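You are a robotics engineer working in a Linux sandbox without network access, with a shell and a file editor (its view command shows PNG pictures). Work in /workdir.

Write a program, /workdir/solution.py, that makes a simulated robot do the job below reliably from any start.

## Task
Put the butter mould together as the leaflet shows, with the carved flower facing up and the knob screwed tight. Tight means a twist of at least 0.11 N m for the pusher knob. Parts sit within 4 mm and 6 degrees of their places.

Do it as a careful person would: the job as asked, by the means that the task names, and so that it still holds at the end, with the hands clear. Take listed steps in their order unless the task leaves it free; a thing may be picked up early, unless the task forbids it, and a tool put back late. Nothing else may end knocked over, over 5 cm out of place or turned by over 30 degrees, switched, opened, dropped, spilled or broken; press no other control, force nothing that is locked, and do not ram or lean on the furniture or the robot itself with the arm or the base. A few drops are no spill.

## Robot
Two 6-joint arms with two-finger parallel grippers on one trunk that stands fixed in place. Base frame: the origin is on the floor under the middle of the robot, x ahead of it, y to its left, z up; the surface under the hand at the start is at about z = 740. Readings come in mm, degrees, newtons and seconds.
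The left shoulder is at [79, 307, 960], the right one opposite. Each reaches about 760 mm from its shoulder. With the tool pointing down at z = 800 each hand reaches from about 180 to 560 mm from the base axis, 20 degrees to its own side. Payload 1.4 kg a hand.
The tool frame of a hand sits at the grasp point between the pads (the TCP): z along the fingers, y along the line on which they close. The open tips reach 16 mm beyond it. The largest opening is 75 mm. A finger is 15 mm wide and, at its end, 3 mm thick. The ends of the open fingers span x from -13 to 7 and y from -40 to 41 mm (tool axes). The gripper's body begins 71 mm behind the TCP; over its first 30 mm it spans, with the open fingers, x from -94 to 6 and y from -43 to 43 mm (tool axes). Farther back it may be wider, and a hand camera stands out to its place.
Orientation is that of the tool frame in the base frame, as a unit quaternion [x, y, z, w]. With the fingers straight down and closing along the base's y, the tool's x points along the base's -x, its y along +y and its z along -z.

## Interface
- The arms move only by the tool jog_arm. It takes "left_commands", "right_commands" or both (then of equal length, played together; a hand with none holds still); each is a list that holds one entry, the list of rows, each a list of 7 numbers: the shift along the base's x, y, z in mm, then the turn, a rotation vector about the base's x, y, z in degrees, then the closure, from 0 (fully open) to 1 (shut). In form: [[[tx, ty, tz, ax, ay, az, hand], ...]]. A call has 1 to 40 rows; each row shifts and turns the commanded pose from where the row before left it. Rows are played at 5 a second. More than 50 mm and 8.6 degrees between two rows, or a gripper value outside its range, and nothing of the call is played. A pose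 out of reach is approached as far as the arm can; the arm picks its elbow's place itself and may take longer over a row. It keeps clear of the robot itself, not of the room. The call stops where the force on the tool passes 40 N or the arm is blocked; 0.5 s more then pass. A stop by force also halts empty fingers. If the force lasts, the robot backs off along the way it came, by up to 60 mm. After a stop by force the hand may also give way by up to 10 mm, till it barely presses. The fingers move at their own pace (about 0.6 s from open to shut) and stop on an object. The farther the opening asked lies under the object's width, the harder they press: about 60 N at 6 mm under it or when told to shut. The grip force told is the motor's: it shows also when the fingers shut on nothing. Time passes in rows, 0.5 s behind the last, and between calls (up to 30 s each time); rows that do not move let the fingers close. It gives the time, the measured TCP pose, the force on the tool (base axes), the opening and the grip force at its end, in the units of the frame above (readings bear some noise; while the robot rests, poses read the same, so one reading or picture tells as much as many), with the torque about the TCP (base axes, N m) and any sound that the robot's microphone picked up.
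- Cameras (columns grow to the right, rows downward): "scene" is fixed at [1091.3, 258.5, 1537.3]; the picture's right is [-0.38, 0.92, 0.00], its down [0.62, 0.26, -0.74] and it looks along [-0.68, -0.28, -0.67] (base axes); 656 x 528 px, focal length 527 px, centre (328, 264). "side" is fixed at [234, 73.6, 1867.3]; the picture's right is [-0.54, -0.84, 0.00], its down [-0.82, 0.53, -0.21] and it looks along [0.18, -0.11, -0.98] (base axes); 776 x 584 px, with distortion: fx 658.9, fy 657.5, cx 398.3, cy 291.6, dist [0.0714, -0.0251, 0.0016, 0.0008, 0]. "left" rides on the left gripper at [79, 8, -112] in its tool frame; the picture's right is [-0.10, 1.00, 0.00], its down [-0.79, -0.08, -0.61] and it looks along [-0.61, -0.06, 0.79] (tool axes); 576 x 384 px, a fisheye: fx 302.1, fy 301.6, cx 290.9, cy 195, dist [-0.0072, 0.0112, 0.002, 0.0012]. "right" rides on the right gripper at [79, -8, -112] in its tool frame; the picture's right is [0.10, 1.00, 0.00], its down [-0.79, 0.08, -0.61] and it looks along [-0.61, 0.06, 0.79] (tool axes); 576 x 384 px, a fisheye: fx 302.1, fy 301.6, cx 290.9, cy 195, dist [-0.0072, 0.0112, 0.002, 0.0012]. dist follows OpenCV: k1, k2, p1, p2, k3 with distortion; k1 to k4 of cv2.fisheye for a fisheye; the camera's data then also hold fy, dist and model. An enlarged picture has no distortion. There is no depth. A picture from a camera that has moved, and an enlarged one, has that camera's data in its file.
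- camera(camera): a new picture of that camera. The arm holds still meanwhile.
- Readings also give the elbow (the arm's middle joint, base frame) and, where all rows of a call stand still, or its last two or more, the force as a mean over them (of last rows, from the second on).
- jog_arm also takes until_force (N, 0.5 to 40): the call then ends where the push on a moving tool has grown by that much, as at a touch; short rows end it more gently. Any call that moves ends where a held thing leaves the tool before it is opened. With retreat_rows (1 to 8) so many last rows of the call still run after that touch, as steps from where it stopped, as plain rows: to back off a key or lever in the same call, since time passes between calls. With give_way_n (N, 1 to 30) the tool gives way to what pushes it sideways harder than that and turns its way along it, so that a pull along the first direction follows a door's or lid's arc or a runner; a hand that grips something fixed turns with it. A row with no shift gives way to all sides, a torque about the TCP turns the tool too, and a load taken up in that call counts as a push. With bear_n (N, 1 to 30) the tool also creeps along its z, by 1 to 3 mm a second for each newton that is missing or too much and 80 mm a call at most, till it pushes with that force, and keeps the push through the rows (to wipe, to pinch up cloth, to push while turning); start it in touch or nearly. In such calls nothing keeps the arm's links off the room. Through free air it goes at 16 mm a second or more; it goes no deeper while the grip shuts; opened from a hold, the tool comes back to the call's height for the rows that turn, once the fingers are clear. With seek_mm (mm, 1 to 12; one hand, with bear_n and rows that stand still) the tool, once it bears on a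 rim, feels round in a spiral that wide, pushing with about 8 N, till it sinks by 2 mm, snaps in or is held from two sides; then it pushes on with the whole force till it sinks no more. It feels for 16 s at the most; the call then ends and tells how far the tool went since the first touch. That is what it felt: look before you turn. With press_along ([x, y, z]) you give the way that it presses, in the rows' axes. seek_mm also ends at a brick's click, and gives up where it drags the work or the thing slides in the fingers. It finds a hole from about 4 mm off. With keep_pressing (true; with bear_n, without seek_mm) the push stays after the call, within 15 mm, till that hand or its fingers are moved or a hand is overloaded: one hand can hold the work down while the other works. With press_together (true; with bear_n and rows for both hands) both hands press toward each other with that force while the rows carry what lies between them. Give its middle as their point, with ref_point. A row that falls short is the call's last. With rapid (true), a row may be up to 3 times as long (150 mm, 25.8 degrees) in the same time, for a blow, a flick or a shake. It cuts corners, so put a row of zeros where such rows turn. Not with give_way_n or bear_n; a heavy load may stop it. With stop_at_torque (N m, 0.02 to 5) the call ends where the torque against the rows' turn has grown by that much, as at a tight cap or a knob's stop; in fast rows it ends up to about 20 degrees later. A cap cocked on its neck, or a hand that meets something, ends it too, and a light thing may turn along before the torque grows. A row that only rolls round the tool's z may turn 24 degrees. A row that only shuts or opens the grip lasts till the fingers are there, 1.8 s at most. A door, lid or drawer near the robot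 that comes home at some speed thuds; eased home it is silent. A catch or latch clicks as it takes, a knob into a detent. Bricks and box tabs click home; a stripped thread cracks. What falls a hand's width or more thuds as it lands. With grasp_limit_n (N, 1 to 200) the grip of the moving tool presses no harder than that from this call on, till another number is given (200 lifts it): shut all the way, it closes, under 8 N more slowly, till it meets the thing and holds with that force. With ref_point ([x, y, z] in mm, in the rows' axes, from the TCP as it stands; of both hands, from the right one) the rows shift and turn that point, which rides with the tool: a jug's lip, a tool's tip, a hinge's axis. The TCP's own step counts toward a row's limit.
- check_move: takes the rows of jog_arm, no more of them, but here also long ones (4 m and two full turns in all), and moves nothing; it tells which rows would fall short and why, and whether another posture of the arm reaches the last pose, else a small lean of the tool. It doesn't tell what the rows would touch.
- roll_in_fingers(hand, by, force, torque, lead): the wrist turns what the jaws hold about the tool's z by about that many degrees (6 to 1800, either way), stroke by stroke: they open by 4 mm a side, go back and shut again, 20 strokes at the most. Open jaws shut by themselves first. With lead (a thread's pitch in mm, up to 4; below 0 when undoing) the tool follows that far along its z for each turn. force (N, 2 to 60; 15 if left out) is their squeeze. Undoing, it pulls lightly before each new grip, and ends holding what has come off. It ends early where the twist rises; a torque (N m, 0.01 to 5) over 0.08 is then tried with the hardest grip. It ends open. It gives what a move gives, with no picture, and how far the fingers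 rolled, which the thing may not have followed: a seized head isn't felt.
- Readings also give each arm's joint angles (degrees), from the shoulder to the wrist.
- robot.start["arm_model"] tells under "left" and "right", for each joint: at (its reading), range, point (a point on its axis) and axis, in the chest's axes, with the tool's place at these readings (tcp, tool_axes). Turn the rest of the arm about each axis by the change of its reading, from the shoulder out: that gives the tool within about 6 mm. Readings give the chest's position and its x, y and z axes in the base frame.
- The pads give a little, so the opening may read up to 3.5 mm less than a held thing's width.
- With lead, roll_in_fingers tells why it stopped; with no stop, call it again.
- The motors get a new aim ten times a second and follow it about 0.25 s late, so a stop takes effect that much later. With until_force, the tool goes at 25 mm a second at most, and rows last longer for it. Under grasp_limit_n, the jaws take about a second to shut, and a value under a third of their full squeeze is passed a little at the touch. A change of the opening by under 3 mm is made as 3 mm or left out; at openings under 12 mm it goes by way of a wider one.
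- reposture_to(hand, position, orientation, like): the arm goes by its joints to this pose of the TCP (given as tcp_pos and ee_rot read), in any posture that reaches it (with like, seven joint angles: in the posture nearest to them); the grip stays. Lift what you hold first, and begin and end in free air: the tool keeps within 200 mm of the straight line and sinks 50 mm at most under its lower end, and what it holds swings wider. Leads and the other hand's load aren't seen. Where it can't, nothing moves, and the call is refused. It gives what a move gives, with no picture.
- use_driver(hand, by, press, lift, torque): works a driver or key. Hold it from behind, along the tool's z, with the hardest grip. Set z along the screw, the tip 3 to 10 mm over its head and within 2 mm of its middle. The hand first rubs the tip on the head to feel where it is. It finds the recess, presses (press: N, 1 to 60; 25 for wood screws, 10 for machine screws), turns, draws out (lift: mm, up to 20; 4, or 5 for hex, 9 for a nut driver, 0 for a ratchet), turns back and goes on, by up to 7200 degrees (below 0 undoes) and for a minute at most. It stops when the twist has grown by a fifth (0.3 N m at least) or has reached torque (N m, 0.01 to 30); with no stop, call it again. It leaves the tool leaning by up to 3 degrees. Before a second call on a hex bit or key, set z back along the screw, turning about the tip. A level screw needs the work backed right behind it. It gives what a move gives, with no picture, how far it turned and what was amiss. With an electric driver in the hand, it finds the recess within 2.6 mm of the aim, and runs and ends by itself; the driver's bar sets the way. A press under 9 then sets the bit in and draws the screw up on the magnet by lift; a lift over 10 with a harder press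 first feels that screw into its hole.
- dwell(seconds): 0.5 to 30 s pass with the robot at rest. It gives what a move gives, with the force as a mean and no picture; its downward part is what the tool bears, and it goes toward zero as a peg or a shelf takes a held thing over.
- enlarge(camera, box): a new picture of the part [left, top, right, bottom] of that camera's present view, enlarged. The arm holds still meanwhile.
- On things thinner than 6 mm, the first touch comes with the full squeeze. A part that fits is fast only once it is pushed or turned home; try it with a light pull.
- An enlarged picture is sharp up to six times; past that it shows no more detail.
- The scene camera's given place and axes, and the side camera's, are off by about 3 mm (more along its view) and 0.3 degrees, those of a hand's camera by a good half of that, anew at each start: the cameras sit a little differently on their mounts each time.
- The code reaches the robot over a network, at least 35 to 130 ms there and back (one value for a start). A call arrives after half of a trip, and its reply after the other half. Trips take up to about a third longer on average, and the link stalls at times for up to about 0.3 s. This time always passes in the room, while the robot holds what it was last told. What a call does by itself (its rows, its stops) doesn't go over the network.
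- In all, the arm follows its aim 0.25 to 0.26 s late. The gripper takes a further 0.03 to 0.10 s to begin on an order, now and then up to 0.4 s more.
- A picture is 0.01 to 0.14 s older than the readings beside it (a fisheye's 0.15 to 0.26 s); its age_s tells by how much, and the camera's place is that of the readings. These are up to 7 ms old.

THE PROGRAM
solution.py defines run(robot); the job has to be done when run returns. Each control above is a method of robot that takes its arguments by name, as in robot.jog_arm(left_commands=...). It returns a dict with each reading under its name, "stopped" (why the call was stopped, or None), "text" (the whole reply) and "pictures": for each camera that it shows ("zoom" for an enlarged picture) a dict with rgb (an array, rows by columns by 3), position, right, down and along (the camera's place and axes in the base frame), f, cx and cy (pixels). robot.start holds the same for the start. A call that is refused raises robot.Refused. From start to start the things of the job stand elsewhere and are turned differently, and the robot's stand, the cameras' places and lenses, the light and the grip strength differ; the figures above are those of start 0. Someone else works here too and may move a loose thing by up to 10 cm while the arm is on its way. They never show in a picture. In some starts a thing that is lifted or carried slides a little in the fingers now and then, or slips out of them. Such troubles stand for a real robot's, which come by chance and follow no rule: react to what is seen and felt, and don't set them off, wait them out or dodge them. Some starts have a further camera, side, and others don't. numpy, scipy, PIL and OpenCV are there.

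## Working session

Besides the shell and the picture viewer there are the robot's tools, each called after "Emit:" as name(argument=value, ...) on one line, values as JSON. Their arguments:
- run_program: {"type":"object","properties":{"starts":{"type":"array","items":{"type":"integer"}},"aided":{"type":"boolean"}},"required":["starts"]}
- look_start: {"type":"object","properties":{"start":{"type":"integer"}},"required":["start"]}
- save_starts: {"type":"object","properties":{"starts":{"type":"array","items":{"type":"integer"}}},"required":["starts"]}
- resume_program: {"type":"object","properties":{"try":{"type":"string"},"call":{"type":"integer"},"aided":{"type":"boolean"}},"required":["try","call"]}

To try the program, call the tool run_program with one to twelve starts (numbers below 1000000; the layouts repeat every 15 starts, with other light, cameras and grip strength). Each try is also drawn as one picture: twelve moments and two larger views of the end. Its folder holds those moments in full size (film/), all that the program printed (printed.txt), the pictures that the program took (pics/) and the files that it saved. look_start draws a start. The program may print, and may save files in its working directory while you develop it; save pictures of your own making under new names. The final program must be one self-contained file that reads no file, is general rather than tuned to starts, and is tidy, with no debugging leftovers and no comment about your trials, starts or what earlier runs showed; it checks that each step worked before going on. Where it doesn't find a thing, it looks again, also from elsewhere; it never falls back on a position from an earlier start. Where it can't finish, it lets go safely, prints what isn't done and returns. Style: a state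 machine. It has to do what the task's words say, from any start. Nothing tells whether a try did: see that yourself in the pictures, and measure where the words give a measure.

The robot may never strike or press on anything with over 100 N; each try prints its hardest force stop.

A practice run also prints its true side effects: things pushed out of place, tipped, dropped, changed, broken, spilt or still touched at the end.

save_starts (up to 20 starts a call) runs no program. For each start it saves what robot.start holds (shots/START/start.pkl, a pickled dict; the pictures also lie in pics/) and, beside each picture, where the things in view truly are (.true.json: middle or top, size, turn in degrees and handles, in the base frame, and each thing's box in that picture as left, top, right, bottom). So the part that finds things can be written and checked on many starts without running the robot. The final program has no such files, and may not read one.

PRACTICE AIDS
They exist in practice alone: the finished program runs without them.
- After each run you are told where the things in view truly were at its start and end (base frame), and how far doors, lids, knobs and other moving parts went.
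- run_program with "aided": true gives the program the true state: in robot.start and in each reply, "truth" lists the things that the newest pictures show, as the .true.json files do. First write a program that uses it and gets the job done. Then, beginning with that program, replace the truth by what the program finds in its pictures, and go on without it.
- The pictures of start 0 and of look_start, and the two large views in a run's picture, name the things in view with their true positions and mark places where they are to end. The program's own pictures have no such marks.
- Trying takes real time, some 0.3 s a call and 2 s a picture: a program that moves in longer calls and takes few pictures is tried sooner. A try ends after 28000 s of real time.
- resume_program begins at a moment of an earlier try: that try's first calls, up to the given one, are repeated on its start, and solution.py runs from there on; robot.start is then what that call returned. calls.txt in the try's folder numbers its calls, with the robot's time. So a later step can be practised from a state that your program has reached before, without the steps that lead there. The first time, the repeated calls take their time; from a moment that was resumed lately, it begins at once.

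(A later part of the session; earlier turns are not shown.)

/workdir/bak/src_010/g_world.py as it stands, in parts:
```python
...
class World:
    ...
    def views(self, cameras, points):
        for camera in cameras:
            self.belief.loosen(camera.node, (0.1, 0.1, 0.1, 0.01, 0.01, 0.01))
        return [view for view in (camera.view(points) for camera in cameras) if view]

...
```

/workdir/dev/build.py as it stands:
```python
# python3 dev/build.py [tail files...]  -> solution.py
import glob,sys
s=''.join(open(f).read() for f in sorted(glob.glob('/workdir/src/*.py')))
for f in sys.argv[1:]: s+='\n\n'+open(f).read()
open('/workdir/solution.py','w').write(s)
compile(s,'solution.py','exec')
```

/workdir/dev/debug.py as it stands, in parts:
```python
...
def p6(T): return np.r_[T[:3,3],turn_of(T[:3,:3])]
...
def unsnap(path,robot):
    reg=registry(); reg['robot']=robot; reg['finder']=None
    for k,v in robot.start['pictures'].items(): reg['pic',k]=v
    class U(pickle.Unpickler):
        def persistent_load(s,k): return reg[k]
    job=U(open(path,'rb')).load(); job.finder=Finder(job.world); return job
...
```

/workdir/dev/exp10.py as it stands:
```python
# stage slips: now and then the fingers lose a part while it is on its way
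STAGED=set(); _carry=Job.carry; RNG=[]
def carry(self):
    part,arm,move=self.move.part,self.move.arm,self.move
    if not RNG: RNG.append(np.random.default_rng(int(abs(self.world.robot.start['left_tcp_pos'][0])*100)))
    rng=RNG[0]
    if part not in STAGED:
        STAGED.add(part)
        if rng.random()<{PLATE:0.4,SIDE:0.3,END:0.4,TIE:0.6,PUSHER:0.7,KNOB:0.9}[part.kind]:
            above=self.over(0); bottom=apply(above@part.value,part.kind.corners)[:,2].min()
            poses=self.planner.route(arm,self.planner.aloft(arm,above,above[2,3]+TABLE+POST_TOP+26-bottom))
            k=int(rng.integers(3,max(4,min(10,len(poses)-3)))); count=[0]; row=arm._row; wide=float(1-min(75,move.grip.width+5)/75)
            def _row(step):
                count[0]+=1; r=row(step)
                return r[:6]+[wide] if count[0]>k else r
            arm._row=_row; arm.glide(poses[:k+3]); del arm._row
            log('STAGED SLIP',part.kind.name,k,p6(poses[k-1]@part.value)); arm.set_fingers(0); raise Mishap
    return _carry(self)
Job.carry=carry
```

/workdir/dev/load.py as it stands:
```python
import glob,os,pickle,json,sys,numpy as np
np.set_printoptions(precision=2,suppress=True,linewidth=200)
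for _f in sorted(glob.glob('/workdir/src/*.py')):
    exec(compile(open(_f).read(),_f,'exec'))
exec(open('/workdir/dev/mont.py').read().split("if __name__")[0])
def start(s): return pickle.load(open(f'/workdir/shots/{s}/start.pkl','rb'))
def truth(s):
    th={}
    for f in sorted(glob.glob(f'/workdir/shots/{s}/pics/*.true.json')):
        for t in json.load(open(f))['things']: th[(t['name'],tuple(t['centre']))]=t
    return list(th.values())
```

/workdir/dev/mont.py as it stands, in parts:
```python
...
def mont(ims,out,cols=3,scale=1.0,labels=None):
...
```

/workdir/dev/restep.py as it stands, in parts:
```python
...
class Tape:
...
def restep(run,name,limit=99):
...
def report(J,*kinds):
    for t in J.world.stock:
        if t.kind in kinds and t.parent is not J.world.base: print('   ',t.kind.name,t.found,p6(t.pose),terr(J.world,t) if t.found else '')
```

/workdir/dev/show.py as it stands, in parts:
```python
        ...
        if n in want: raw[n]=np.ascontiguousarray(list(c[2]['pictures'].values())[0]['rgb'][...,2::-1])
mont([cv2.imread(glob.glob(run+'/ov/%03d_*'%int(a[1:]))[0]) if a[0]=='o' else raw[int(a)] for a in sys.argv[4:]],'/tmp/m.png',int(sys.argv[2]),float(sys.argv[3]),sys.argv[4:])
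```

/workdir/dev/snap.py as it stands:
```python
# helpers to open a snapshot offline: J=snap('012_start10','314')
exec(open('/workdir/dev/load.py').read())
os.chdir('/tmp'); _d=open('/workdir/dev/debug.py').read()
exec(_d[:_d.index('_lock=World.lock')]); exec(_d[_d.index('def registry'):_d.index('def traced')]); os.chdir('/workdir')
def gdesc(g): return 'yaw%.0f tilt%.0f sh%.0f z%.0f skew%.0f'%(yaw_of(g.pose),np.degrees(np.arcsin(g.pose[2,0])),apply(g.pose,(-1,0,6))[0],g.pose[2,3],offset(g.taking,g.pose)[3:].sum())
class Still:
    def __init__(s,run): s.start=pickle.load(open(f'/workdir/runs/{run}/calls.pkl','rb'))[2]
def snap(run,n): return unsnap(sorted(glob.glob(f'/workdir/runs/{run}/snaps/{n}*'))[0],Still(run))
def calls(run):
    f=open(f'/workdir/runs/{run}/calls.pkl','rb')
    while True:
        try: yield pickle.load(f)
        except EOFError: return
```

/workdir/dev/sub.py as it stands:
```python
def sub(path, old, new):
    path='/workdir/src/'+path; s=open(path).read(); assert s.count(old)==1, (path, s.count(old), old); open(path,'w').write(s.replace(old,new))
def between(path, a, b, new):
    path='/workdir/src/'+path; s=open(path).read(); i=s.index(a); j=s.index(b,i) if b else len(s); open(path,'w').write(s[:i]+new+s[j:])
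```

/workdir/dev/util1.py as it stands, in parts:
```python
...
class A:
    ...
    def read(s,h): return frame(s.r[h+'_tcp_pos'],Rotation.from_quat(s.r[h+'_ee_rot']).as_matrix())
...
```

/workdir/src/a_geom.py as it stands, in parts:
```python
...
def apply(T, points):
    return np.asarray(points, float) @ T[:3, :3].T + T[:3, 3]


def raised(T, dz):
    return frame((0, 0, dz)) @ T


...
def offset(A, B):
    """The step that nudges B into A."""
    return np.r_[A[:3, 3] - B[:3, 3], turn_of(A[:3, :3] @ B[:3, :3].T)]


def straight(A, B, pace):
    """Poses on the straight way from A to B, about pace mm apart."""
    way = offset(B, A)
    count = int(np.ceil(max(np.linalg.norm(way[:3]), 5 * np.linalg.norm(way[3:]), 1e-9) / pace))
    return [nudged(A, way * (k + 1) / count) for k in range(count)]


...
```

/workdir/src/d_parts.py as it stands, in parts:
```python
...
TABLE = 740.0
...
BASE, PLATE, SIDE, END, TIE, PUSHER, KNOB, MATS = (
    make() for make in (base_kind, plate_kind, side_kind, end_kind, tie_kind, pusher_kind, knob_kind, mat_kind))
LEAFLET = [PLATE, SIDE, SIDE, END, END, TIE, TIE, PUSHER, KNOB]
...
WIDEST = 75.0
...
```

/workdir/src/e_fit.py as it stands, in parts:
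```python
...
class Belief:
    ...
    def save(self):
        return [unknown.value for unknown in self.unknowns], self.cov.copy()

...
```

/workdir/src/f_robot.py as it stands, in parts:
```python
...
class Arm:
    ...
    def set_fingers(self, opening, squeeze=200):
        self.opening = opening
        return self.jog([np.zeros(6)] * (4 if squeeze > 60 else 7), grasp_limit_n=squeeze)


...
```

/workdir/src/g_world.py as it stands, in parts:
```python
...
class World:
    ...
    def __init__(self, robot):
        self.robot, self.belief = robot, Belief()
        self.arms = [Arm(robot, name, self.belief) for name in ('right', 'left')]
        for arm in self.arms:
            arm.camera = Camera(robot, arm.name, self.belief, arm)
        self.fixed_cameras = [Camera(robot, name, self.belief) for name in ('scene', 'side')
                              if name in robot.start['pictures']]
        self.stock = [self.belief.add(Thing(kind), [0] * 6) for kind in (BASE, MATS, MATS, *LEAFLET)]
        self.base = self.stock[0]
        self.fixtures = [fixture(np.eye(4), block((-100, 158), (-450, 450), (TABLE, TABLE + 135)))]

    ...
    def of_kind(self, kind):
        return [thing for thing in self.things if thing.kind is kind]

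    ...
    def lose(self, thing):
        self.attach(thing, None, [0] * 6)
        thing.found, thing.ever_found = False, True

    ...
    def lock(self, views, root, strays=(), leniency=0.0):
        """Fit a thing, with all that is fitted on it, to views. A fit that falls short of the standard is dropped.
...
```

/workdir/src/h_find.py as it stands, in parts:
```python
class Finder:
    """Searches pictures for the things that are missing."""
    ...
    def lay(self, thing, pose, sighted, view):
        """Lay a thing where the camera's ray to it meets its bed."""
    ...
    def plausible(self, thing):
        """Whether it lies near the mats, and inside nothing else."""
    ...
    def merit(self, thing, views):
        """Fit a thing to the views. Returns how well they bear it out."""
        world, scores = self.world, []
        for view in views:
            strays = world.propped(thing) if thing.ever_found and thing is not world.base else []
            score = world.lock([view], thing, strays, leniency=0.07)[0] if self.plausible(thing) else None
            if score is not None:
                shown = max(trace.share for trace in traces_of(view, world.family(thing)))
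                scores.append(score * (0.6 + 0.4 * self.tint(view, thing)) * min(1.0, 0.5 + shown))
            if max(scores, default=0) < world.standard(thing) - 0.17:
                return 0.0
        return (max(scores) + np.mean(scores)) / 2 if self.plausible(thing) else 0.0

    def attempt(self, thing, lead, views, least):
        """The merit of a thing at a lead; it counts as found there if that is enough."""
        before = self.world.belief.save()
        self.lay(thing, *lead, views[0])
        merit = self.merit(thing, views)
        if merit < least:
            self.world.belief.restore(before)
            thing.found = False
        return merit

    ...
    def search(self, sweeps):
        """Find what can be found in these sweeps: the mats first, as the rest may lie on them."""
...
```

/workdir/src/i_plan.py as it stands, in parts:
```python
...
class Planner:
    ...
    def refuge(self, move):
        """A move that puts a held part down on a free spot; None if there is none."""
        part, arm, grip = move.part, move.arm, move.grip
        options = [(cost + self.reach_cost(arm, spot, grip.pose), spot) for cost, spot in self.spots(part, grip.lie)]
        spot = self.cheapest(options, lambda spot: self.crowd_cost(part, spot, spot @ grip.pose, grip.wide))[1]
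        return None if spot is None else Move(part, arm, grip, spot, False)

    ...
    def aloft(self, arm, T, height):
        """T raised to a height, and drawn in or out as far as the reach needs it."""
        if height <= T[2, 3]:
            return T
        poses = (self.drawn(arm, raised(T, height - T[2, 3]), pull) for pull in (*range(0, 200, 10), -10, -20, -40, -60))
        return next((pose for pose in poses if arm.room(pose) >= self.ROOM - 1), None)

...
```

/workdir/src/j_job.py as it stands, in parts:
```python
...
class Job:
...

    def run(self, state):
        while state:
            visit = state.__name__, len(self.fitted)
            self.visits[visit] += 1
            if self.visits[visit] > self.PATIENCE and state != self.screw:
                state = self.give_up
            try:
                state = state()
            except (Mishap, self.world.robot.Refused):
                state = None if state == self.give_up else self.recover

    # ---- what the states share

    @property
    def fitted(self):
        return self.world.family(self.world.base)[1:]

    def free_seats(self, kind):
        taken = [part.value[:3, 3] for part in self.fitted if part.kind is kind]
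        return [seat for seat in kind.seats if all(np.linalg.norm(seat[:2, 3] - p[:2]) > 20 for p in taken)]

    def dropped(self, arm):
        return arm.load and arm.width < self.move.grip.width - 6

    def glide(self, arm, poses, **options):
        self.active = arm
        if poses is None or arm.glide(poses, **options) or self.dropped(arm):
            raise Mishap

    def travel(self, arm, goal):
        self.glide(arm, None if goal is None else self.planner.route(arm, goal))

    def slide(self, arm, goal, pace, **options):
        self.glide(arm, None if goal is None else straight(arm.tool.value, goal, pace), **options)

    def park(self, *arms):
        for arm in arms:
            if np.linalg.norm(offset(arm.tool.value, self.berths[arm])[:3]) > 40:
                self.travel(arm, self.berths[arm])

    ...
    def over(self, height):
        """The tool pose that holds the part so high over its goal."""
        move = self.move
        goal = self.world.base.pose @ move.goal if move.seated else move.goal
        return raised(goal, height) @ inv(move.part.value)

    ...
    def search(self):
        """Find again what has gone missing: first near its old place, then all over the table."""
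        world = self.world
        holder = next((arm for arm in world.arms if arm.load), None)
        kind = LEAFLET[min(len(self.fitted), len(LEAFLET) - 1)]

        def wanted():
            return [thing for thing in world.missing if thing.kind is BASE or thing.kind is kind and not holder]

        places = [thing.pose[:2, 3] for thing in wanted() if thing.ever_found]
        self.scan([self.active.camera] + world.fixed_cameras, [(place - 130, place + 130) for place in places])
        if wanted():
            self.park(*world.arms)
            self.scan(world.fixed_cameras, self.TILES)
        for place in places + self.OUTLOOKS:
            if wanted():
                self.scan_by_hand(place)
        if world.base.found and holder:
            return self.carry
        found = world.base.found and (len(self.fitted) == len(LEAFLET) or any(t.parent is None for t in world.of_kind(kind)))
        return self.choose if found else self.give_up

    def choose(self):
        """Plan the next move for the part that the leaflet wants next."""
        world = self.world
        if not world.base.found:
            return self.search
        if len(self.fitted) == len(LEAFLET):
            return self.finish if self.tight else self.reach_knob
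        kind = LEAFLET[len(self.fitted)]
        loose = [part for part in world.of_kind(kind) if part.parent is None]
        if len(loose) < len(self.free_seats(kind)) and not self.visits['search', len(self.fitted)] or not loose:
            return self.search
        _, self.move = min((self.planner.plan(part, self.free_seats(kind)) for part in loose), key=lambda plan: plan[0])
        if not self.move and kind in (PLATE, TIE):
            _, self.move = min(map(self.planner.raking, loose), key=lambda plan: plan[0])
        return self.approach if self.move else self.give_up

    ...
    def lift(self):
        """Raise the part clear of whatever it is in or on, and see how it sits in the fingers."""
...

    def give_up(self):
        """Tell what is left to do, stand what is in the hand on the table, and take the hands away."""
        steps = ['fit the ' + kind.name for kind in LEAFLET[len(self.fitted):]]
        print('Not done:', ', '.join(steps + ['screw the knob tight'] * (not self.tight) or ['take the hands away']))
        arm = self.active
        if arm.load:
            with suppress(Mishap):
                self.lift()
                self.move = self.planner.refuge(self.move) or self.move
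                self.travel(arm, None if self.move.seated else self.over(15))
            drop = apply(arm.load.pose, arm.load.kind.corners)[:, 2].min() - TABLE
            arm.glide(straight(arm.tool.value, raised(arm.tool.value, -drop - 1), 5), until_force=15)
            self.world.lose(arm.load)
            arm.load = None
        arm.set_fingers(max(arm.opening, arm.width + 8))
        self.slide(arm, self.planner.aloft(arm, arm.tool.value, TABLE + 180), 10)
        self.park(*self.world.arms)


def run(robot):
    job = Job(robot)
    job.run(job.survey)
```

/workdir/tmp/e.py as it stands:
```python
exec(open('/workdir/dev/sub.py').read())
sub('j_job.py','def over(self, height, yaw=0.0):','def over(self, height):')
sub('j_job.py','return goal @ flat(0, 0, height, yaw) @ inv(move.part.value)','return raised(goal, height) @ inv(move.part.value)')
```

```bash
cd /workdir && cat > /tmp/t.py <<'E'
exec(open('/workdir/dev/restep.py').read())
run='025_start61'
J=unsnap(glob.glob(f'runs/{run}/snaps/071_search*')[0],Tape(run,71))
report(J,SIDE)
print([ (t['centre'],t['yaw'],t['tilt']) for t in J.world.robot.last_truth if 'side' in t['name']])
_a=Finder.attempt
def att(self,thing,lead,views,least):
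    t0=time.time(); m=_a(self,thing,lead,views,least)
    print('   try',thing.kind.name,p6(lead[0]),'%.2f'%m,least,'%.1fs'%(time.time()-t0))
    return m
Finder.attempt=att
J.world.robot.stop=74
try: J.search()
except End: print('end')
ims=[r['pictures']['zoom']['rgb'][...,::-1] for n,(name,kw,r) in enumerate(calls(run)) if n in (72,73,74)]
mont([cv2.resize(i,(500,420)) for i in ims],'tmp/m.png',3,1)
E
OMP_NUM_THREADS=1 python3 /tmp/t.py | awk '!/ 0.00 inf/' | head -40
```

```text
    side board True [567.8 146.8 757.  -71.4  65.9 -65.8] err[-4.3  1.2 -0. ] y1 t90/90
    side board False [559.3 146.2 749.    0.1  -0.  -85.1] 
[([537.0, 198.0, 791.0], 172.0, 8), ([602.0, 148.0, 757.0], -86.0, 90)]
   try side board [452.1   7.2 752.5 -90.    1.8  -1.8] 0.40 inf 0.7s
   try side board [437.1   7.2 752.5   2.6 126.1 126.1] 0.44 inf 0.6s
   try side board [437.1   7.2 752.5 -90.    1.8  -1.8] 0.49 inf 0.6s
   try side board [437.1   7.2 752.5 -90.    1.8  -1.8] 0.49 0.57 0.6s
end
```

View /workdir/tmp/m.png

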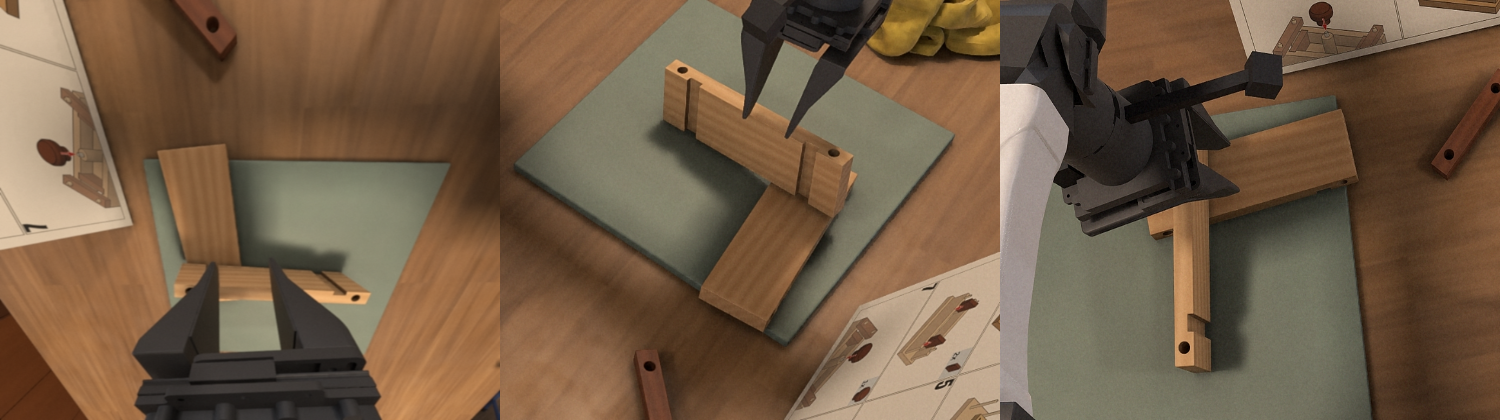

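```bash
cd /workdir && python3 - <<'E'
exec(open('/workdir/dev/sub.py').read())
sub('h_find.py','''            score = world.lock([view], thing, strays, leniency=0.07)[0] if self.plausible(thing) else None
''','''            score = world.lock([view], thing, strays, leniency=0.07)[0] if strays or self.plausible(thing) else None
''')
sub('h_find.py','''        """The merit of a thing at a lead; it counts as found there if that is enough."""
        before = self.world.belief.save()
        self.lay(thing, *lead, views[0])
        merit = self.merit(thing, views)
''','''        """The merit of a thing at a lead, less if that is far from where it was lost. If enough, it counts as found."""
        before, way = self.world.belief.save(), np.linalg.norm(offset(lead[0], thing.pose)[:2])
        self.lay(thing, *lead, views[0])
        merit = self.merit(thing, views) - thing.ever_found * np.interp(way, (150, 400), (0, 0.14))
''')
sub('j_job.py','''            if self.visits[visit] > self.PATIENCE and state != self.screw:
                state = self.give_up
            try:
                state = state()
            except (Mishap, self.world.robot.Refused):
                state = None if state == self.give_up else self.recover
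''','''            if self.visits[visit] > self.PATIENCE and state != self.screw:
                state = self.give_up
            try:
                state = state()
            except (Mishap, self.world.robot.Refused):
                state = fallbacks.get(state, self.recover)
''')
sub('j_job.py','''    def run(self, state):
''','''    def run(self, state):
        fallbacks = {self.give_up: self.let_go, self.let_go: self.withdraw, self.withdraw: None}
''')
sub('j_job.py','''    def free_seats(self, kind):''','''    @property
    def holder(self):
        return next((arm for arm in self.world.arms if arm.load), None)

    def free_seats(self, kind):''')
sub('j_job.py','''        holder = next((arm for arm in world.arms if arm.load), None)
        kind = LEAFLET''','''        kind = LEAFLET''')
sub('j_job.py','thing.kind is kind and not holder]','thing.kind is kind and not self.holder]')
sub('j_job.py','if world.base.found and holder:','if world.base.found and self.holder:')
between('j_job.py','    def give_up(self):','\n\ndef run(robot)','''    def give_up(self):
        """Tell what is left to do, and bring what is in the hand over a free spot."""
        steps = ['fit the ' + kind.name for kind in LEAFLET[len(self.fitted):]]
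        print('Not done:', ', '.join(steps + ['screw the knob tight'] * (not self.tight) or ['take the hands away']))
        if self.holder:
            self.lift()
            self.move = self.planner.refuge(self.move) or self.move
            self.travel(self.holder, None if self.move.seated else self.over(15))
        return self.let_go

    def let_go(self):
        """Lower what is in the hand till something bears it, and open the fingers."""
        arm = self.active = self.holder or self.active
        if arm.load:
            drop = apply(arm.load.pose, arm.load.kind.corners)[:, 2].min() - TABLE
            arm.glide(straight(arm.tool.value, raised(arm.tool.value, -drop - 1), 5), until_force=15)
            self.world.lose(arm.load)
            arm.load = None
        arm.set_fingers(min(max(arm.opening, arm.width + 8), WIDEST))
        return self.withdraw

    def withdraw(self):
        """Take the hands away."""
        self.slide(self.active, self.planner.aloft(self.active, self.active.tool.value, TABLE + 180), 10)
        self.park(*self.world.arms)
''')
E
OMP_NUM_THREADS=1 python3 /tmp/t.py | awk '!/ 0.00 inf/' | tail -22;  grep -n 'self.active' src/j_job.py
```

```text
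    side board True [567.8 146.8 757.  -71.4  65.9 -65.8] err[-4.3  1.2 -0. ] y1 t90/90
    side board False [559.3 146.2 749.    0.1  -0.  -85.1] 
[([537.0, 198.0, 791.0], 172.0, 8), ([602.0, 148.0, 757.0], -86.0, 90)]
   try side board [528.3 205.2 744.5   0.    0.  175.1] 0.83 inf 1.3s
   try side board [528.3 205.2 744.5   0.    0.   -4.9] 0.74 inf 1.1s
   try side board [470.1   7.2 752.5   2.6 126.1 126.1] -0.01 inf 0.7s
   try side board [470.1   7.2 752.5 -90.    1.8  -1.8] -0.01 inf 0.7s
   try side board [531.3 214.2 744.5   0.    0.    0. ] 0.74 inf 1.1s
   try side board [531.3 214.2 744.5   0.    0.  180. ] 0.84 inf 1.2s
   try side board [531.3 214.2 744.5   0.    0.  180. ] 0.84 0.57 1.2s
23:        self.active = self.world.arms[0]    # the arm that moved last
57:        self.active = arm
179:        self.scan([self.active.camera] + world.fixed_cameras, [(place - 130, place + 130) for place in places])
420:        world, arm = self.world, self.active
453:        arm = self.active = self.holder or self.active
464:        self.slide(self.active, self.planner.aloft(self.active, self.active.tool.value, TABLE + 180), 10)
```

```bash
cd /workdir && python3 - <<'E'
exec(open('/workdir/dev/sub.py').read())
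sub('j_job.py','''        if world.base.found and self.holder:
            return self.carry
        found = world.base.found and (len(self.fitted) == len(LEAFLET) or any(t.parent is None for t in world.of_kind(kind)))
        return self.choose if found else self.give_up
''','''        workable = self.holder or self.loose(kind) or len(self.fitted) == len(LEAFLET)
        return self.choose if world.base.found and workable else self.give_up
''')
sub('j_job.py','''        if len(self.fitted) == len(LEAFLET):
            return self.finish if self.tight else self.reach_knob
        kind = LEAFLET[len(self.fitted)]
        loose = [part for part in world.of_kind(kind) if part.parent is None]
''','''        if self.holder:
            return self.carry
        if len(self.fitted) == len(LEAFLET):
            return self.finish if self.tight else self.reach_knob
        kind = LEAFLET[len(self.fitted)]
        loose = self.loose(kind)
''')
sub('j_job.py','''    def free_seats(self, kind):''','''    def loose(self, kind):
        return [part for part in self.world.of_kind(kind) if part.parent is None]

    def free_seats(self, kind):''')
E
(OMP_NUM_THREADS=1 timeout 560 python3 dev/dry.py dmb 330 3 > /tmp/a.txt 2>&1 & OMP_NUM_THREADS=1 timeout 560 python3 dev/dry.py dmb 340 3 > /tmp/b.txt 2>&1; wait); cut -c1-330 /tmp/a.txt /tmp/b.txt; python3 dev/build.py dev/debug.py dev/exp10.py
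```

```text
seed 330 start 15 layout 0 Done.
     33s put_down1 dropped side board at [262.  50.] MISHAP:carry>travel/1 search1 shoved base board to [ 390. -126. -120.] dropped side board at [331.  58.] MISHAP:carry>travel/2 search2*2 dropped tie bar at [591. -65.] MISHAP:carry>travel/6 search6 dropped tie bar at [607. -61.] MISHAP:carry>travel/6 search6
seed 331 start 16 layout 1 Done.
     28s shoved base board to [355. -99.  15.] search1 rake6 search6
seed 332 start 17 layout 2 Done.
     33s shoved base board to [ 385. -194.   35.] search2 put_down2 dropped knob at [ 560. -544.] MISHAP:carry>travel/8 search8
seed 340 start 25 layout 10 Done.
     28s shoved base board to [ 411. -164.   79.] search1 put_down1 put_down2 dropped knob at [ 648. -343.] MISHAP:carry>travel/8 search8
seed 341 start 26 layout 11 Done.
     29s dropped side board at [487. 120.] MISHAP:carry>travel/1 search1 put_down2 shoved base board to [306. -56. -11.] search4
seed 342 start 27 layout 12 Done.
     27s put_down2 shoved base board to [ 372. -206.  -32.] search5 dropped tie bar at [ 603. -548.] MISHAP:carry>travel/6 search6
```

Emit:
run_program(starts=[61,62,65,68], aided=true)

```text
start 61: the program ran to its end; ended at 1445 s after 549 calls; force stops 0; side effects: none; picture: runs/026_start61/film.png
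truly, at the start (base frame, mm): butter mould base middle [358.0, -139.0, 790.0], turned 1.0 degrees; carved flower plate middle [468.0, 138.0, 758.0], turned -14.0 degrees; grooved side board middle [488.0, 303.0, 779.0], turned 175.0 degrees; end board middle [430.0, -271.0, 779.0], turned -95.0 degrees; tie bar middle [610.0, -59.0, 747.0], turned 43.0 degrees; grooved side board middle [564.0, 145.0, 779.0], turned -85.0 degrees; end board middle [424.0, -340.0, 779.0], turned -95.0 degrees; tie bar middle [638.0, -344.0, 756.0], turned -10.0 degrees; butter pusher middle [426.0, -482.0, 785.0], turned -58.0 degrees; pusher knob middle [550.0, -329.0, 767.0], turned 163.0 degrees; mould parts board middle [520.0, 217.0, 744.0], turned -92.0 degrees; yellow t-shirt middle [571.0, 518.0, 772.0], its own corners (two of the hem, then the upper outer ends) [[575.0, 439.0, 741.0], [567.0, 511.0, 741.0], [669.0, 567.0, 741.0], [494.0, 463.0, 741.0]], the middle of its top edge [593.0, 602.0, 745.0], 21% lying open; mould fittings board middle [511.0, -378.0, 750.0], turned -95.0 degrees
truly, at the end (base frame, mm): butter mould base middle [358.0, -139.0, 790.0], turned 1.0 degrees; carved flower plate middle [358.0, -139.0, 769.0], turned 1.0 degrees; grooved side board middle [358.0, -174.0, 790.0], turned -179.0 degrees; end board middle [296.0, -140.0, 790.0], turned 1.0 degrees; tie bar middle [437.0, -137.0, 827.0], turned -179.0 degrees; grooved side board middle [357.0, -102.0, 790.0], turned -179.0 degrees; end board middle [419.0, -137.0, 790.0], turned 1.0 degrees; tie bar middle [693.0, -306.0, 751.0], turned 6.0 degrees; butter pusher middle [426.0, -482.0, 785.0], turned -58.0 degrees; pusher knob middle [550.0, -330.0, 767.0], turned 163.0 degrees
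truly, parts that move: citrus press lever turns from 80 (shut) to 0 (open) degrees: 80 at the start, 80 to 80 on the way, 80 at the end
Not done: fit the tie bar, fit the pusher, fit the knob, screw the knob tight

start 62: the program ran to its end; ended at 694 s after 326 calls; force stops 0; side effects: none; picture: runs/026_start62/film.png
truly, at the start (base frame, mm): butter mould base middle [395.0, -126.0, 790.0], turned 13.0 degrees; carved flower plate middle [488.0, 44.0, 758.0], turned -116.0 degrees; grooved side board middle [535.0, 250.0, 779.0], turned 177.0 degrees; end board middle [458.0, -340.0, 779.0], turned -84.0 degrees; tie bar middle [605.0, -128.0, 747.0], turned 64.0 degrees; grooved side board middle [636.0, 193.0, 779.0], turned -7.0 degrees; end board middle [465.0, -410.0, 779.0], turned -84.0 degrees; tie bar middle [655.0, -365.0, 756.0], turned 92.0 degrees; butter pusher middle [401.0, -523.0, 782.0], turned 127.0 degrees; pusher knob middle [565.0, -575.0, 767.0], turned -67.0 degrees; mould fittings board middle [558.0, -430.0, 750.0], turned -84.0 degrees; yellow t-shirt middle [621.0, 468.0, 772.0], its own corners (two of the hem, then the upper outer ends) [[625.0, 389.0, 741.0], [617.0, 461.0, 741.0], [719.0, 517.0, 741.0], [544.0, 413.0, 741.0]], the middle of its top edge [643.0, 552.0, 745.0], 21% lying open; mould parts board middle [570.0, 165.0, 744.0], turned -90.0 degrees
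truly, at the end (base frame, mm): butter mould base middle [396.0, -126.0, 790.0], turned 13.0 degrees; carved flower plate middle [396.0, -125.0, 769.0], turned -167.0 degrees; grooved side board middle [388.0, -91.0, 790.0], turned -167.0 degrees; end board middle [456.0, -111.0, 790.0], turned 13.0 degrees; tie bar middle [318.0, -143.0, 827.0], turned -167.0 degrees; grooved side board middle [404.0, -161.0, 790.0], turned 13.0 degrees; end board middle [336.0, -139.0, 790.0], turned 13.0 degrees; tie bar middle [473.0, -107.0, 827.0], turned -167.0 degrees; butter pusher middle [397.0, -125.0, 814.0], turned -167.0 degrees; pusher knob middle [511.0, -487.0, 766.0], turned -67.0 degrees
truly, parts that move: citrus press lever turns from 80 (shut) to 0 (open) degrees: 80 at the start, 80 to 80 on the way, 80 at the end; nut mill crank turns from 0 (shut) to 360 (open) degrees: -72000 at the start, -72000 to -72000 on the way, -72000 at the end
Not done: fit the knob, screw the knob tight

start 65: the program ran to its end; ended at 1456 s after 669 calls; force stops 0; side effects: none; picture: runs/026_start65/film.png
truly, at the start (base frame, mm): butter mould base middle [393.0, -108.0, 790.0], turned -154.0 degrees; carved flower plate middle [409.0, 89.0, 758.0], turned 89.0 degrees; grooved side board middle [567.0, 268.0, 779.0], turned -2.0 degrees; end board middle [432.0, -281.0, 779.0], turned -89.0 degrees; tie bar middle [612.0, -259.0, 756.0], turned 32.0 degrees; grooved side board middle [478.0, 206.0, 779.0], turned -8.0 degrees; end board middle [434.0, -351.0, 779.0], turned -89.0 degrees; tie bar middle [585.0, -518.0, 756.0], turned -173.0 degrees; butter pusher middle [424.0, -419.0, 785.0], turned 1.0 degrees; pusher knob middle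 [526.0, -488.0, 767.0], turned -137.0 degrees; yellow t-shirt middle [571.0, 518.0, 772.0], its own corners (two of the hem, then the upper outer ends) [[575.0, 439.0, 741.0], [567.0, 511.0, 741.0], [669.0, 567.0, 741.0], [494.0, 463.0, 741.0]], the middle of its top edge [593.0, 602.0, 745.0], 21% lying open; mould parts board middle [512.0, 193.0, 744.0], turned -96.0 degrees; mould fittings board middle [524.0, -379.0, 750.0], turned -89.0 degrees
truly, at the end (base frame, mm): butter mould base middle [394.0, -109.0, 790.0], turned -154.0 degrees; carved flower plate middle [394.0, -109.0, 769.0], turned 26.0 degrees; grooved side board middle [409.0, -142.0, 790.0], turned 26.0 degrees; end board middle [338.0, -137.0, 790.0], turned 25.0 degrees; tie bar middle [321.0, -144.0, 827.0], turned -154.0 degrees; grooved side board middle [378.0, -76.0, 790.0], turned -154.0 degrees; end board middle [449.0, -82.0, 792.0], turned 26.0 degrees; tie bar middle [466.0, -74.0, 827.0], turned -154.0 degrees; butter pusher middle [393.0, -110.0, 814.0], turned -156.0 degrees; pusher knob middle [393.0, -110.0, 858.0], turned -56.0 degrees
truly, parts that move: citrus press lever turns from 80 (shut) to 0 (open) degrees: 80 at the start, 80 to 80 on the way, 80 at the end; nut mill crank turns from 0 (shut) to 360 (open) degrees: -72000 at the start, -72000 to -72000 on the way, -72000 at the end
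Done.

start 68: the program ran to its end; ended at 247 s after 100 calls; force stops 0; side effects: none; picture: runs/026_start68/film.png
truly, at the start (base frame, mm): butter mould base middle [335.0, -204.0, 790.0], turned 15.0 degrees; carved flower plate middle [429.0, -24.0, 758.0], turned -117.0 degrees; grooved side board middle [478.0, 182.0, 779.0], turned 175.0 degrees; end board middle [415.0, -392.0, 779.0], turned -86.0 degrees; tie bar middle [514.0, -368.0, 756.0], turned 16.0 degrees; grooved side board middle [576.0, 54.0, 779.0], turned -97.0 degrees; end board middle [420.0, -462.0, 779.0], turned -86.0 degrees; tie bar middle [621.0, -543.0, 756.0], turned 89.0 degrees; butter pusher middle [337.0, -554.0, 782.0], turned 156.0 degrees; pusher knob middle [597.0, -406.0, 767.0], turned -84.0 degrees; mould fittings board middle [512.0, -486.0, 750.0], turned -86.0 degrees; yellow t-shirt middle [571.0, 418.0, 772.0], its own corners (two of the hem, then the upper outer ends) [[575.0, 339.0, 741.0], [567.0, 411.0, 741.0], [669.0, 467.0, 741.0], [494.0, 363.0, 741.0]], the middle of its top edge [593.0, 502.0, 745.0], 21% lying open; mould parts board middle [510.0, 96.0, 744.0], turned -92.0 degrees
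truly, at the end (base frame, mm): butter mould base middle [335.0, -203.0, 790.0], turned 15.0 degrees; carved flower plate middle [335.0, -204.0, 769.0], turned -165.0 degrees; grooved side board middle [345.0, -238.0, 790.0], turned 15.0 degrees; end board middle [415.0, -392.0, 779.0], turned -86.0 degrees; tie bar middle [514.0, -368.0, 756.0], turned 16.0 degrees; grooved side board middle [616.0, 50.0, 757.0], turned -95.0 degrees; end board middle [420.0, -462.0, 779.0], turned -86.0 degrees; tie bar middle [621.0, -543.0, 756.0], turned 89.0 degrees; butter pusher middle [337.0, -554.0, 782.0], turned 156.0 degrees; pusher knob middle [597.0, -406.0, 767.0], turned -84.0 degrees
Not done: fit the side board, fit the end board, fit the end board, fit the tie bar, fit the tie bar, fit the pusher, fit the knob, screw the knob tight
```

```bash
cd /workdir; python3 dev/brief.py 026 | cut -c1-260
```

```text
## 026_start61 survey@0 found(many)miss[] 
  [8] flowe l yaw-0 tilt-28 z21 seat: SOUND#18 recover@19 search@21 found(flowe)miss[] 
  [24] flowe r yaw180 tilt-10 z21 seat: carry@36 align@39 insert@42 
  [49] side  l yaw-0 tilt-20 z47 seat: recover@61 search@62 found()miss['side board'] found()miss['side board'] found()miss['side board'] found()miss['side board'] found()miss['side board'] found()miss['side board'] found()miss['side board'] found()miss['side 
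  [88] side  l yaw-0 tilt10 z47 spot: search@92 found(side ,side )miss[] 
  [98] side  l yaw132 tilt0 z30 spot: carry@107 put_down@110 
  [117] side  r yaw180 tilt-55 sh-0 z41 spot: carry@127 put_down@129 
  [136] side  r yaw180 tilt-0 z46 seat: carry@145 align@148 insert@151 
  [160] side  l yaw132 tilt0 z30 spot: carry@170 put_down@172 
  [179] side  r yaw180 tilt-55 sh-0 z41 spot: carry@189 put_down@192 
  [199] side  l yaw180 tilt-0 z46 spot: carry@209 put_down@211 
  [218] side  r yaw-0 tilt-0 z46 seat: carry@228 align@231 insert@236 
  [245] end b r yaw180 tilt-20 z53 seat: recover@257 search@258 found(end b)miss[] 
  [261] end b r yaw180 tilt-10 sh-5 z59 seat: recover@272 
  [273] end b r yaw-135 tilt90 z39 spot: carry@282 put_down@284 
  [291] end b l yaw-90 tilt-42 z25 spot: carry@302 put_down@304 
  [311] end b l yaw180 tilt-20 z53 seat: carry@321 align@324 insert@334 search@345 found(end b)miss[] 
  [348] end b r yaw-90 tilt-90 z29 spot: carry@358 put_down@360 
  [367] end b l yaw-90 tilt42 z35 spot: carry@377 put_down@379 
  [386] end b r yaw-0 tilt-20 z53 seat: carry@397 align@400 insert@405 
  [420] end b r yaw-0 tilt-20 z53 seat: carry@431 align@434 insert@441 
  [450] tie b l yaw-0 tilt-47 z19 seat: SOUND#461 recover@462 search@464 found(tie b)miss[] 
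  [467] tie b r yaw180 tilt28 z21 skew30 seat: SOUND#480 recover@481 
  [482] tie b l yaw-132 tilt-0 z7 spot: carry@493 put_down@495 
  [502] tie b l yaw0 tilt-35 sh-0 z-7 spot: carry@511 put_down@513 
  [520] tie b r yaw180 tilt-0 sh8 z19 seat: carry@530 align@533 insert@536 search@543 found(tie b)miss[] give_up@546 let_go@546 withdraw@547
## 026_start62 survey@0 found(many)miss[] 
  [8] flowe r yaw180 tilt-20 sh-26 z21 seat: carry@17 align@20 insert@25 
  [32] side  l yaw-0 tilt-35 z47 seat: carry@42 align@45 insert@50 
  [59] side  l yaw180 tilt-42 sh12 z47 spot: recover@70 search@71 found(side )miss[] 
  [74] side  r yaw180 tilt-35 z47 seat: carry@84 align@87 insert@90 
  [99] end b r yaw180 tilt-20 z53 seat: SOUND#110 recover@111 search@112 found(end b)miss[] 
  [115] end b r yaw180 tilt-10 sh-5 z59 seat: carry@124 align@127 insert@133 
  [145] end b r yaw180 tilt-10 sh-5 z59 seat: SOUND#155 recover@156 search@157 found(end b)miss[] 
  [160] end b r yaw180 tilt-20 z59 seat: carry@169 align@172 insert@177 
  [193] tie b r yaw180 tilt-35 z20 seat: SOUND#203 recover@204 search@206 found(tie b)miss[] 
  [209] tie b r yaw180 tilt-28 z20 seat: carry@218 align@221 insert@224 
  [231] tie b r yaw-0 tilt-42 z20 skew-15 seat: carry@242 align@245 insert@248 
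  [255] pushe r yaw90 tilt-0 z48 seat: SOUND#265 recover@266 search@267 found(pushe)miss[] 
  [270] pushe r yaw-0 tilt-0 z48 seat: carry@279 align@282 insert@287 
  [294] knob r yaw165 tilt-28 z28 seat: SOUND#304 recover@305 search@307 found()miss['knob'] found(knob)miss[] 
  [317] knob r yaw-90 tilt-0 z27 seat: search@320 found(knob)miss[] give_up@323 let_go@323 withdraw@324
## 026_start65 survey@0 found(many)miss[] 
  [8] flowe r yaw180 tilt-20 z21 seat: recover@21 search@22 found(flowe)miss[] 
  [25] flowe r yaw180 tilt-28 z21 seat: carry@34 align@37 insert@44 
  [51] side  l yaw180 tilt-0 z46 seat: SOUND#62 recover@63 search@64 found(side )miss[] 
  [67] side  l yaw180 tilt-0 sh12 z46 seat: carry@76 align@79 insert@84 
  [93] side  l yaw180 tilt-20 z47 spot: carry@104 put_down@106 
  [113] side  r yaw180 tilt-0 z46 seat: carry@123 align@126 insert@136 
  [145] end b r yaw180 tilt-20 z53 seat: recover@157 search@158 found(end b)miss[] 
  [161] end b r yaw180 tilt-10 sh-5 z59 seat: SOUND#171 recover@172 
  [173] end b r yaw-90 tilt42 z51 spot: carry@185 put_down@188 
  [195] end b l yaw180 tilt-20 z53 seat: carry@206 align@209 insert@225 
  [243] end b l yaw180 tilt-20 z53 seat: carry@258 align@262 insert@269 
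  [285] end b l yaw180 tilt-20 z53 seat: carry@301 align@304 insert@319 align@321 insert@328 align@330 insert@337 align@339 insert@342 search@358 found(end b)miss[] 
  [361] end b r yaw180 tilt-10 sh-10 z59 seat: search@365 found(end b)miss[] 
  [368] end b r yaw180 tilt-10 sh-10 z59 seat: carry@381 align@385 insert@395 
  [415] tie b r yaw180 tilt20 z21 seat: recover@426 search@427 found(tie b)miss[] 
  [430] tie b r yaw-0 tilt-0 z19 seat: carry@439 align@442 insert@447 
  [454] tie b r yaw180 tilt10 sh28 z20 seat: recover@467 search@469 found(tie b)miss[] 
  [472] tie b r yaw-0 tilt-35 sh-28 z20 spot: carry@481 put_down@484 
  [491] tie b r yaw-0 tilt-10 sh28 z20 seat: carry@500 align@504 insert@507 
  [518] pushe r yaw90 tilt-0 z48 seat: SOUND#528 recover@529 search@530 found(pushe)miss[] 
  [533] pushe r yaw-90 tilt-0 z48 seat: carry@542 align@545 insert@550 
  [557] knob r yaw60 tilt-0 z27 seat: recover@568 search@569 found(knob)miss[] 
  [572] knob r yaw-105 tilt-0 z27 seat: carry@581 align@585 thread@589 reach_knob@597 screw*9 tighten@660 finish@667
## 026_start68 survey@0 found(many)miss[] 
  [8] flowe r yaw180 tilt-10 z21 seat: carry@17 align@21 insert@26 
  [33] side  l yaw-0 tilt-0 z46 spot: carry@45 put_down@47 
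  [54] side  r yaw180 tilt-0 z46 seat: carry@64 align@67 insert@72 
  [81] side  l yaw180 tilt-0 z46 skew24 spot: recover@93 search@94 found(side )miss[] give_up@97 let_go@97 withdraw@98
```

```bash
cd /workdir; sed -n '/== approach fitted=3 n=243/,/== search fitted=4/p' runs/026_start65/log.txt | grep -E '^==|misfit|MISHAP' | cut -c1-150 | head -70
```

```text
== approach fitted=3 n=243 real=1000 ('end board', 'left', 'yaw180 tilt-20 sh0 z53 skew0', 'seat', array([-61.5,   0. , -90. ]))
== descend fitted=3 n=245 real=1007 
== grasp fitted=3 n=254 real=1025 
== lift fitted=3 n=255 real=1028 
== carry fitted=3 n=258 real=1038 
== align fitted=3 n=262 real=1051 
  misfit [100.    6.2   2.7] [ 6.1 -0.  98.8  1.   2.6  1.1] true [ 8.2 -1.5 98.5]
  misfit [61.   2.9  1.1] [-2.8 -0.7 60.5  0.4  1.  -0.1] true [-2.1 -2.  60.5]
  misfit [64.9  1.3  0.2] [-0.3  1.2 64.9 -0.  -0.1 -0.1] true [-0.7  0.7 64.5]
  misfit [66.2  0.4  0.1] [-0.1 -0.2 66.2 -0.1  0.   0.3] true [-0.3 -0.7 66.5]
== insert fitted=3 n=269 real=1074 
  misfit [51.6  0.6  0.2] [-0.   0.5 51.5  0.1 -0.2  0.1] true [ 0.2  0.2 51.5]
  misfit [24.2  1.1  0.2] [ 0.8  0.6 24.2  0.2 -0.1  0.2] true [ 1.1 -0.2 23.5]
  misfit [1.6 1.3 0.4] [-0.9  0.7  1.6  0.4  0.1 -0.6] true [ 1.1 -0.2  0.5]
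== release fitted=3 n=277 real=1111 
== inspect fitted=4 n=279 real=1117 
  misfit [5.  1.  2.2] [-1.   0.3  4.  -0.8 -2.1 -0.2] true [ 1.1 -0.2  0.5]
  misfit [5.7 2.6 2.5] [-2.5 -0.8  5.  -2.  -1.5 -0.2] true [ 1.1 -0.2  0.5]
== choose fitted=3 n=285 real=1136 
== approach fitted=3 n=285 real=1140 ('end board', 'left', 'yaw180 tilt-20 sh0 z53 skew0', 'seat', array([-61.5,   0. , -90. ]))
== descend fitted=3 n=287 real=1150 
== grasp fitted=3 n=298 real=1179 
== lift fitted=3 n=299 real=1181 
== carry fitted=3 n=301 real=1187 
== align fitted=3 n=304 real=1196 
  misfit [107.2   1.4   0.2] [  0.3  -1.2 107.1  -0.1  -0.1  -0.3] true [  0.2  -2.  107.5]
  misfit [64.5  2.5  0.5] [-2.1 -1.3 64.3 -0.2  0.4 -0.1] true [-2.1 -2.  64.5]
  misfit [62.5  1.1  0.3] [-0.7  0.7 62.4  0.2  0.2  0.2] true [-0.3 -0.7 62.5]
  misfit [61.6  1.5  0.3] [-1.1  1.  61.6  0.3  0.1  0. ] true [-1.2 -0.2 61.5]
  misfit [67.5  2.2  0.3] [ 2.2  0.1 67.4 -0.1 -0.3 -0.1] true [ 2.  -0.6 67.5]
  misfit [62.3  1.4  0.4] [-1.3 -0.5 62.2 -0.2  0.3  0.3] true [-1.6 -1.1 62.5]
  misfit [65.3  1.2  0.2] [ 1.   0.5 65.2 -0.  -0.2 -0.2] true [ 1.1 -0.2 65.5]
== insert fitted=3 n=319 real=1245 
  misfit [60.3  3.8  1.2] [ 3.6  1.  59.7  0.1 -1.2  0.6] true [ 3.3 -0.2 59.5]
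== align fitted=3 n=321 real=1257 
  misfit [60.3  3.8  1.2] [ 3.6  1.  59.7  0.1 -1.2  0.6] true [ 3.3 -0.2 59.5]
  misfit [62.   1.   0.1] [-0.4  0.7 61.9 -0.   0.1  0.3] true [ 0.2  0.2 62.5]
  misfit [61.6  1.2  0.2] [-1.   0.7 61.6  0.1  0.1  0.1] true [-1.2 -0.2 61.5]
  misfit [63.6  0.7  0.1] [-0.7 -0.3 63.6  0.   0.1 -0.1] true [-0.3 -0.7 63.5]
== insert fitted=3 n=328 real=1282 
  misfit [60.4  5.   1.1] [ 4.8 -1.3 59.9 -0.1 -1.1 -0.1] true [ 4.7 -2.  60.5]
== align fitted=3 n=330 real=1295 
  misfit [60.4  5.   1.1] [ 4.8 -1.3 59.9 -0.1 -1.1 -0.1] true [ 4.7 -2.  60.5]
  misfit [63.9  1.9  0.2] [ 1.5  1.1 63.8 -0.2 -0.2 -0.2] true [ 1.5  0.7 63.5]
  misfit [63.6  1.8  0.3] [-1.1  1.3 63.5  0.2  0.3  0.4] true [-0.7  0.7 63.5]
  misfit [62.9  0.2  0.2] [ 0.   0.2 62.9 -0.2 -0.  -0. ] true [-0.3 -0.7 63.5]
== insert fitted=3 n=337 real=1317 
  misfit [60.3  4.6  1.2] [ 4.6 -0.4 59.7  0.1 -1.2 -0.1] true [ 4.2 -0.6 59.5]
== align fitted=3 n=339 real=1328 
  misfit [60.3  4.6  1.2] [ 4.6 -0.4 59.7  0.1 -1.2 -0.1] true [ 4.2 -0.6 59.5]
  misfit [65.1  0.6  0.1] [ 0.6 -0.  65.1  0.1 -0.1 -0.2] true [ 0.6 -1.1 65.5]
== insert fitted=3 n=342 real=1338 
  misfit [52.9  0.5  0.5] [ 0.4  0.3 52.6 -0.2  0.5 -0.1] true [ 1.1 -0.2 52.5]
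  misfit [21.6  1.4  0.4] [-1.4  0.2 21.4  0.  -0.4  0.1] true [-1.2 -0.2 21.5]
  misfit [1.1 0.9 0.5] [ 0.3  0.7  1.   0.5 -0.2 -0.3] true [ 1.1 -0.2  0.5]
== release fitted=3 n=350 real=1378 
== inspect fitted=4 n=352 real=1385 
  misfit [3.6 1.2 0.9] [-1.   0.5  3.5 -0.8 -0.4 -0.3] true [1.5 0.7 0.5]
  misfit [2.4 1.2 1.2] [ 1.   0.3  2.  -0.7 -0.9 -0.5] true [1.5 0.7 0.5]
== choose fitted=4 n=358 real=1402 
== search fitted=4 n=358 real=1402 
```

```bash
cd /workdir && python3 - <<'E'
exec(open('dev/snap.py').read())
ims=[];labs=[]
for run,ns in (('026_start61',(544,545,546)),('026_start62',(319,321,322)),('026_start68',(95,96))):
    for n,(name,kw,r) in enumerate(calls(run)):
        if n in ns and 'pictures' in r and 'zoom' in r['pictures']:
            ims.append(cv2.resize(r['pictures']['zoom']['rgb'][...,::-1],(440,360))); labs.append('%s %d %s'%(run[-2:],n,kw['camera']))
            if n==ns[-1]: print([(t['name'],t['centre'],t['yaw'],t['tilt']) for t in r['truth'] if t['name'] in ('tie bar','pusher knob','grooved side board')])
mont(ims,'tmp/m.png',4,0.85,labs)
E
for s in 61 62 68; do grep FOUND runs/026_start$s/log.txt | tail -1; done
```

```text
[('grooved side board', [358.0, -174.0, 790.0], -179.0, 180), ('tie bar', [437.0, -137.0, 827.0], -179.0, 180), ('grooved side board', [357.0, -102.0, 790.0], -179.0, 0), ('tie bar', [693.0, -306.0, 751.0], 6.0, 36), ('pusher knob', [550.0, -330.0, 767.0], 163.0, 0)]
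[('grooved side board', [388.0, -91.0, 790.0], -167.0, 0), ('tie bar', [318.0, -143.0, 827.0], -167.0, 0), ('grooved side board', [404.0, -161.0, 790.0], 13.0, 0), ('tie bar', [473.0, -107.0, 827.0], -167.0, 0), ('pusher knob', [511.0, -487.0, 766.0], -67.0, 176)]
[('grooved side board', [345.0, -238.0, 790.0], 15.0, 0), ('tie bar', [514.0, -368.0, 756.0], 16.0, 0), ('grooved side board', [616.0, 50.0, 757.0], -95.0, 90), ('tie bar', [621.0, -543.0, 756.0], 89.0, 0), ('pusher knob', [597.0, -406.0, 767.0], -84.0, 0)]
  FOUND [('tie b', np.float64(0.63), [680.0, -305.0, 746.0])] missing []
  FOUND [('knob', np.float64(0.57), [510.0, -496.0, 739.0])] missing []
  FOUND [('side ', np.float64(0.91), [584.0, 54.0, 757.0])] missing []
```

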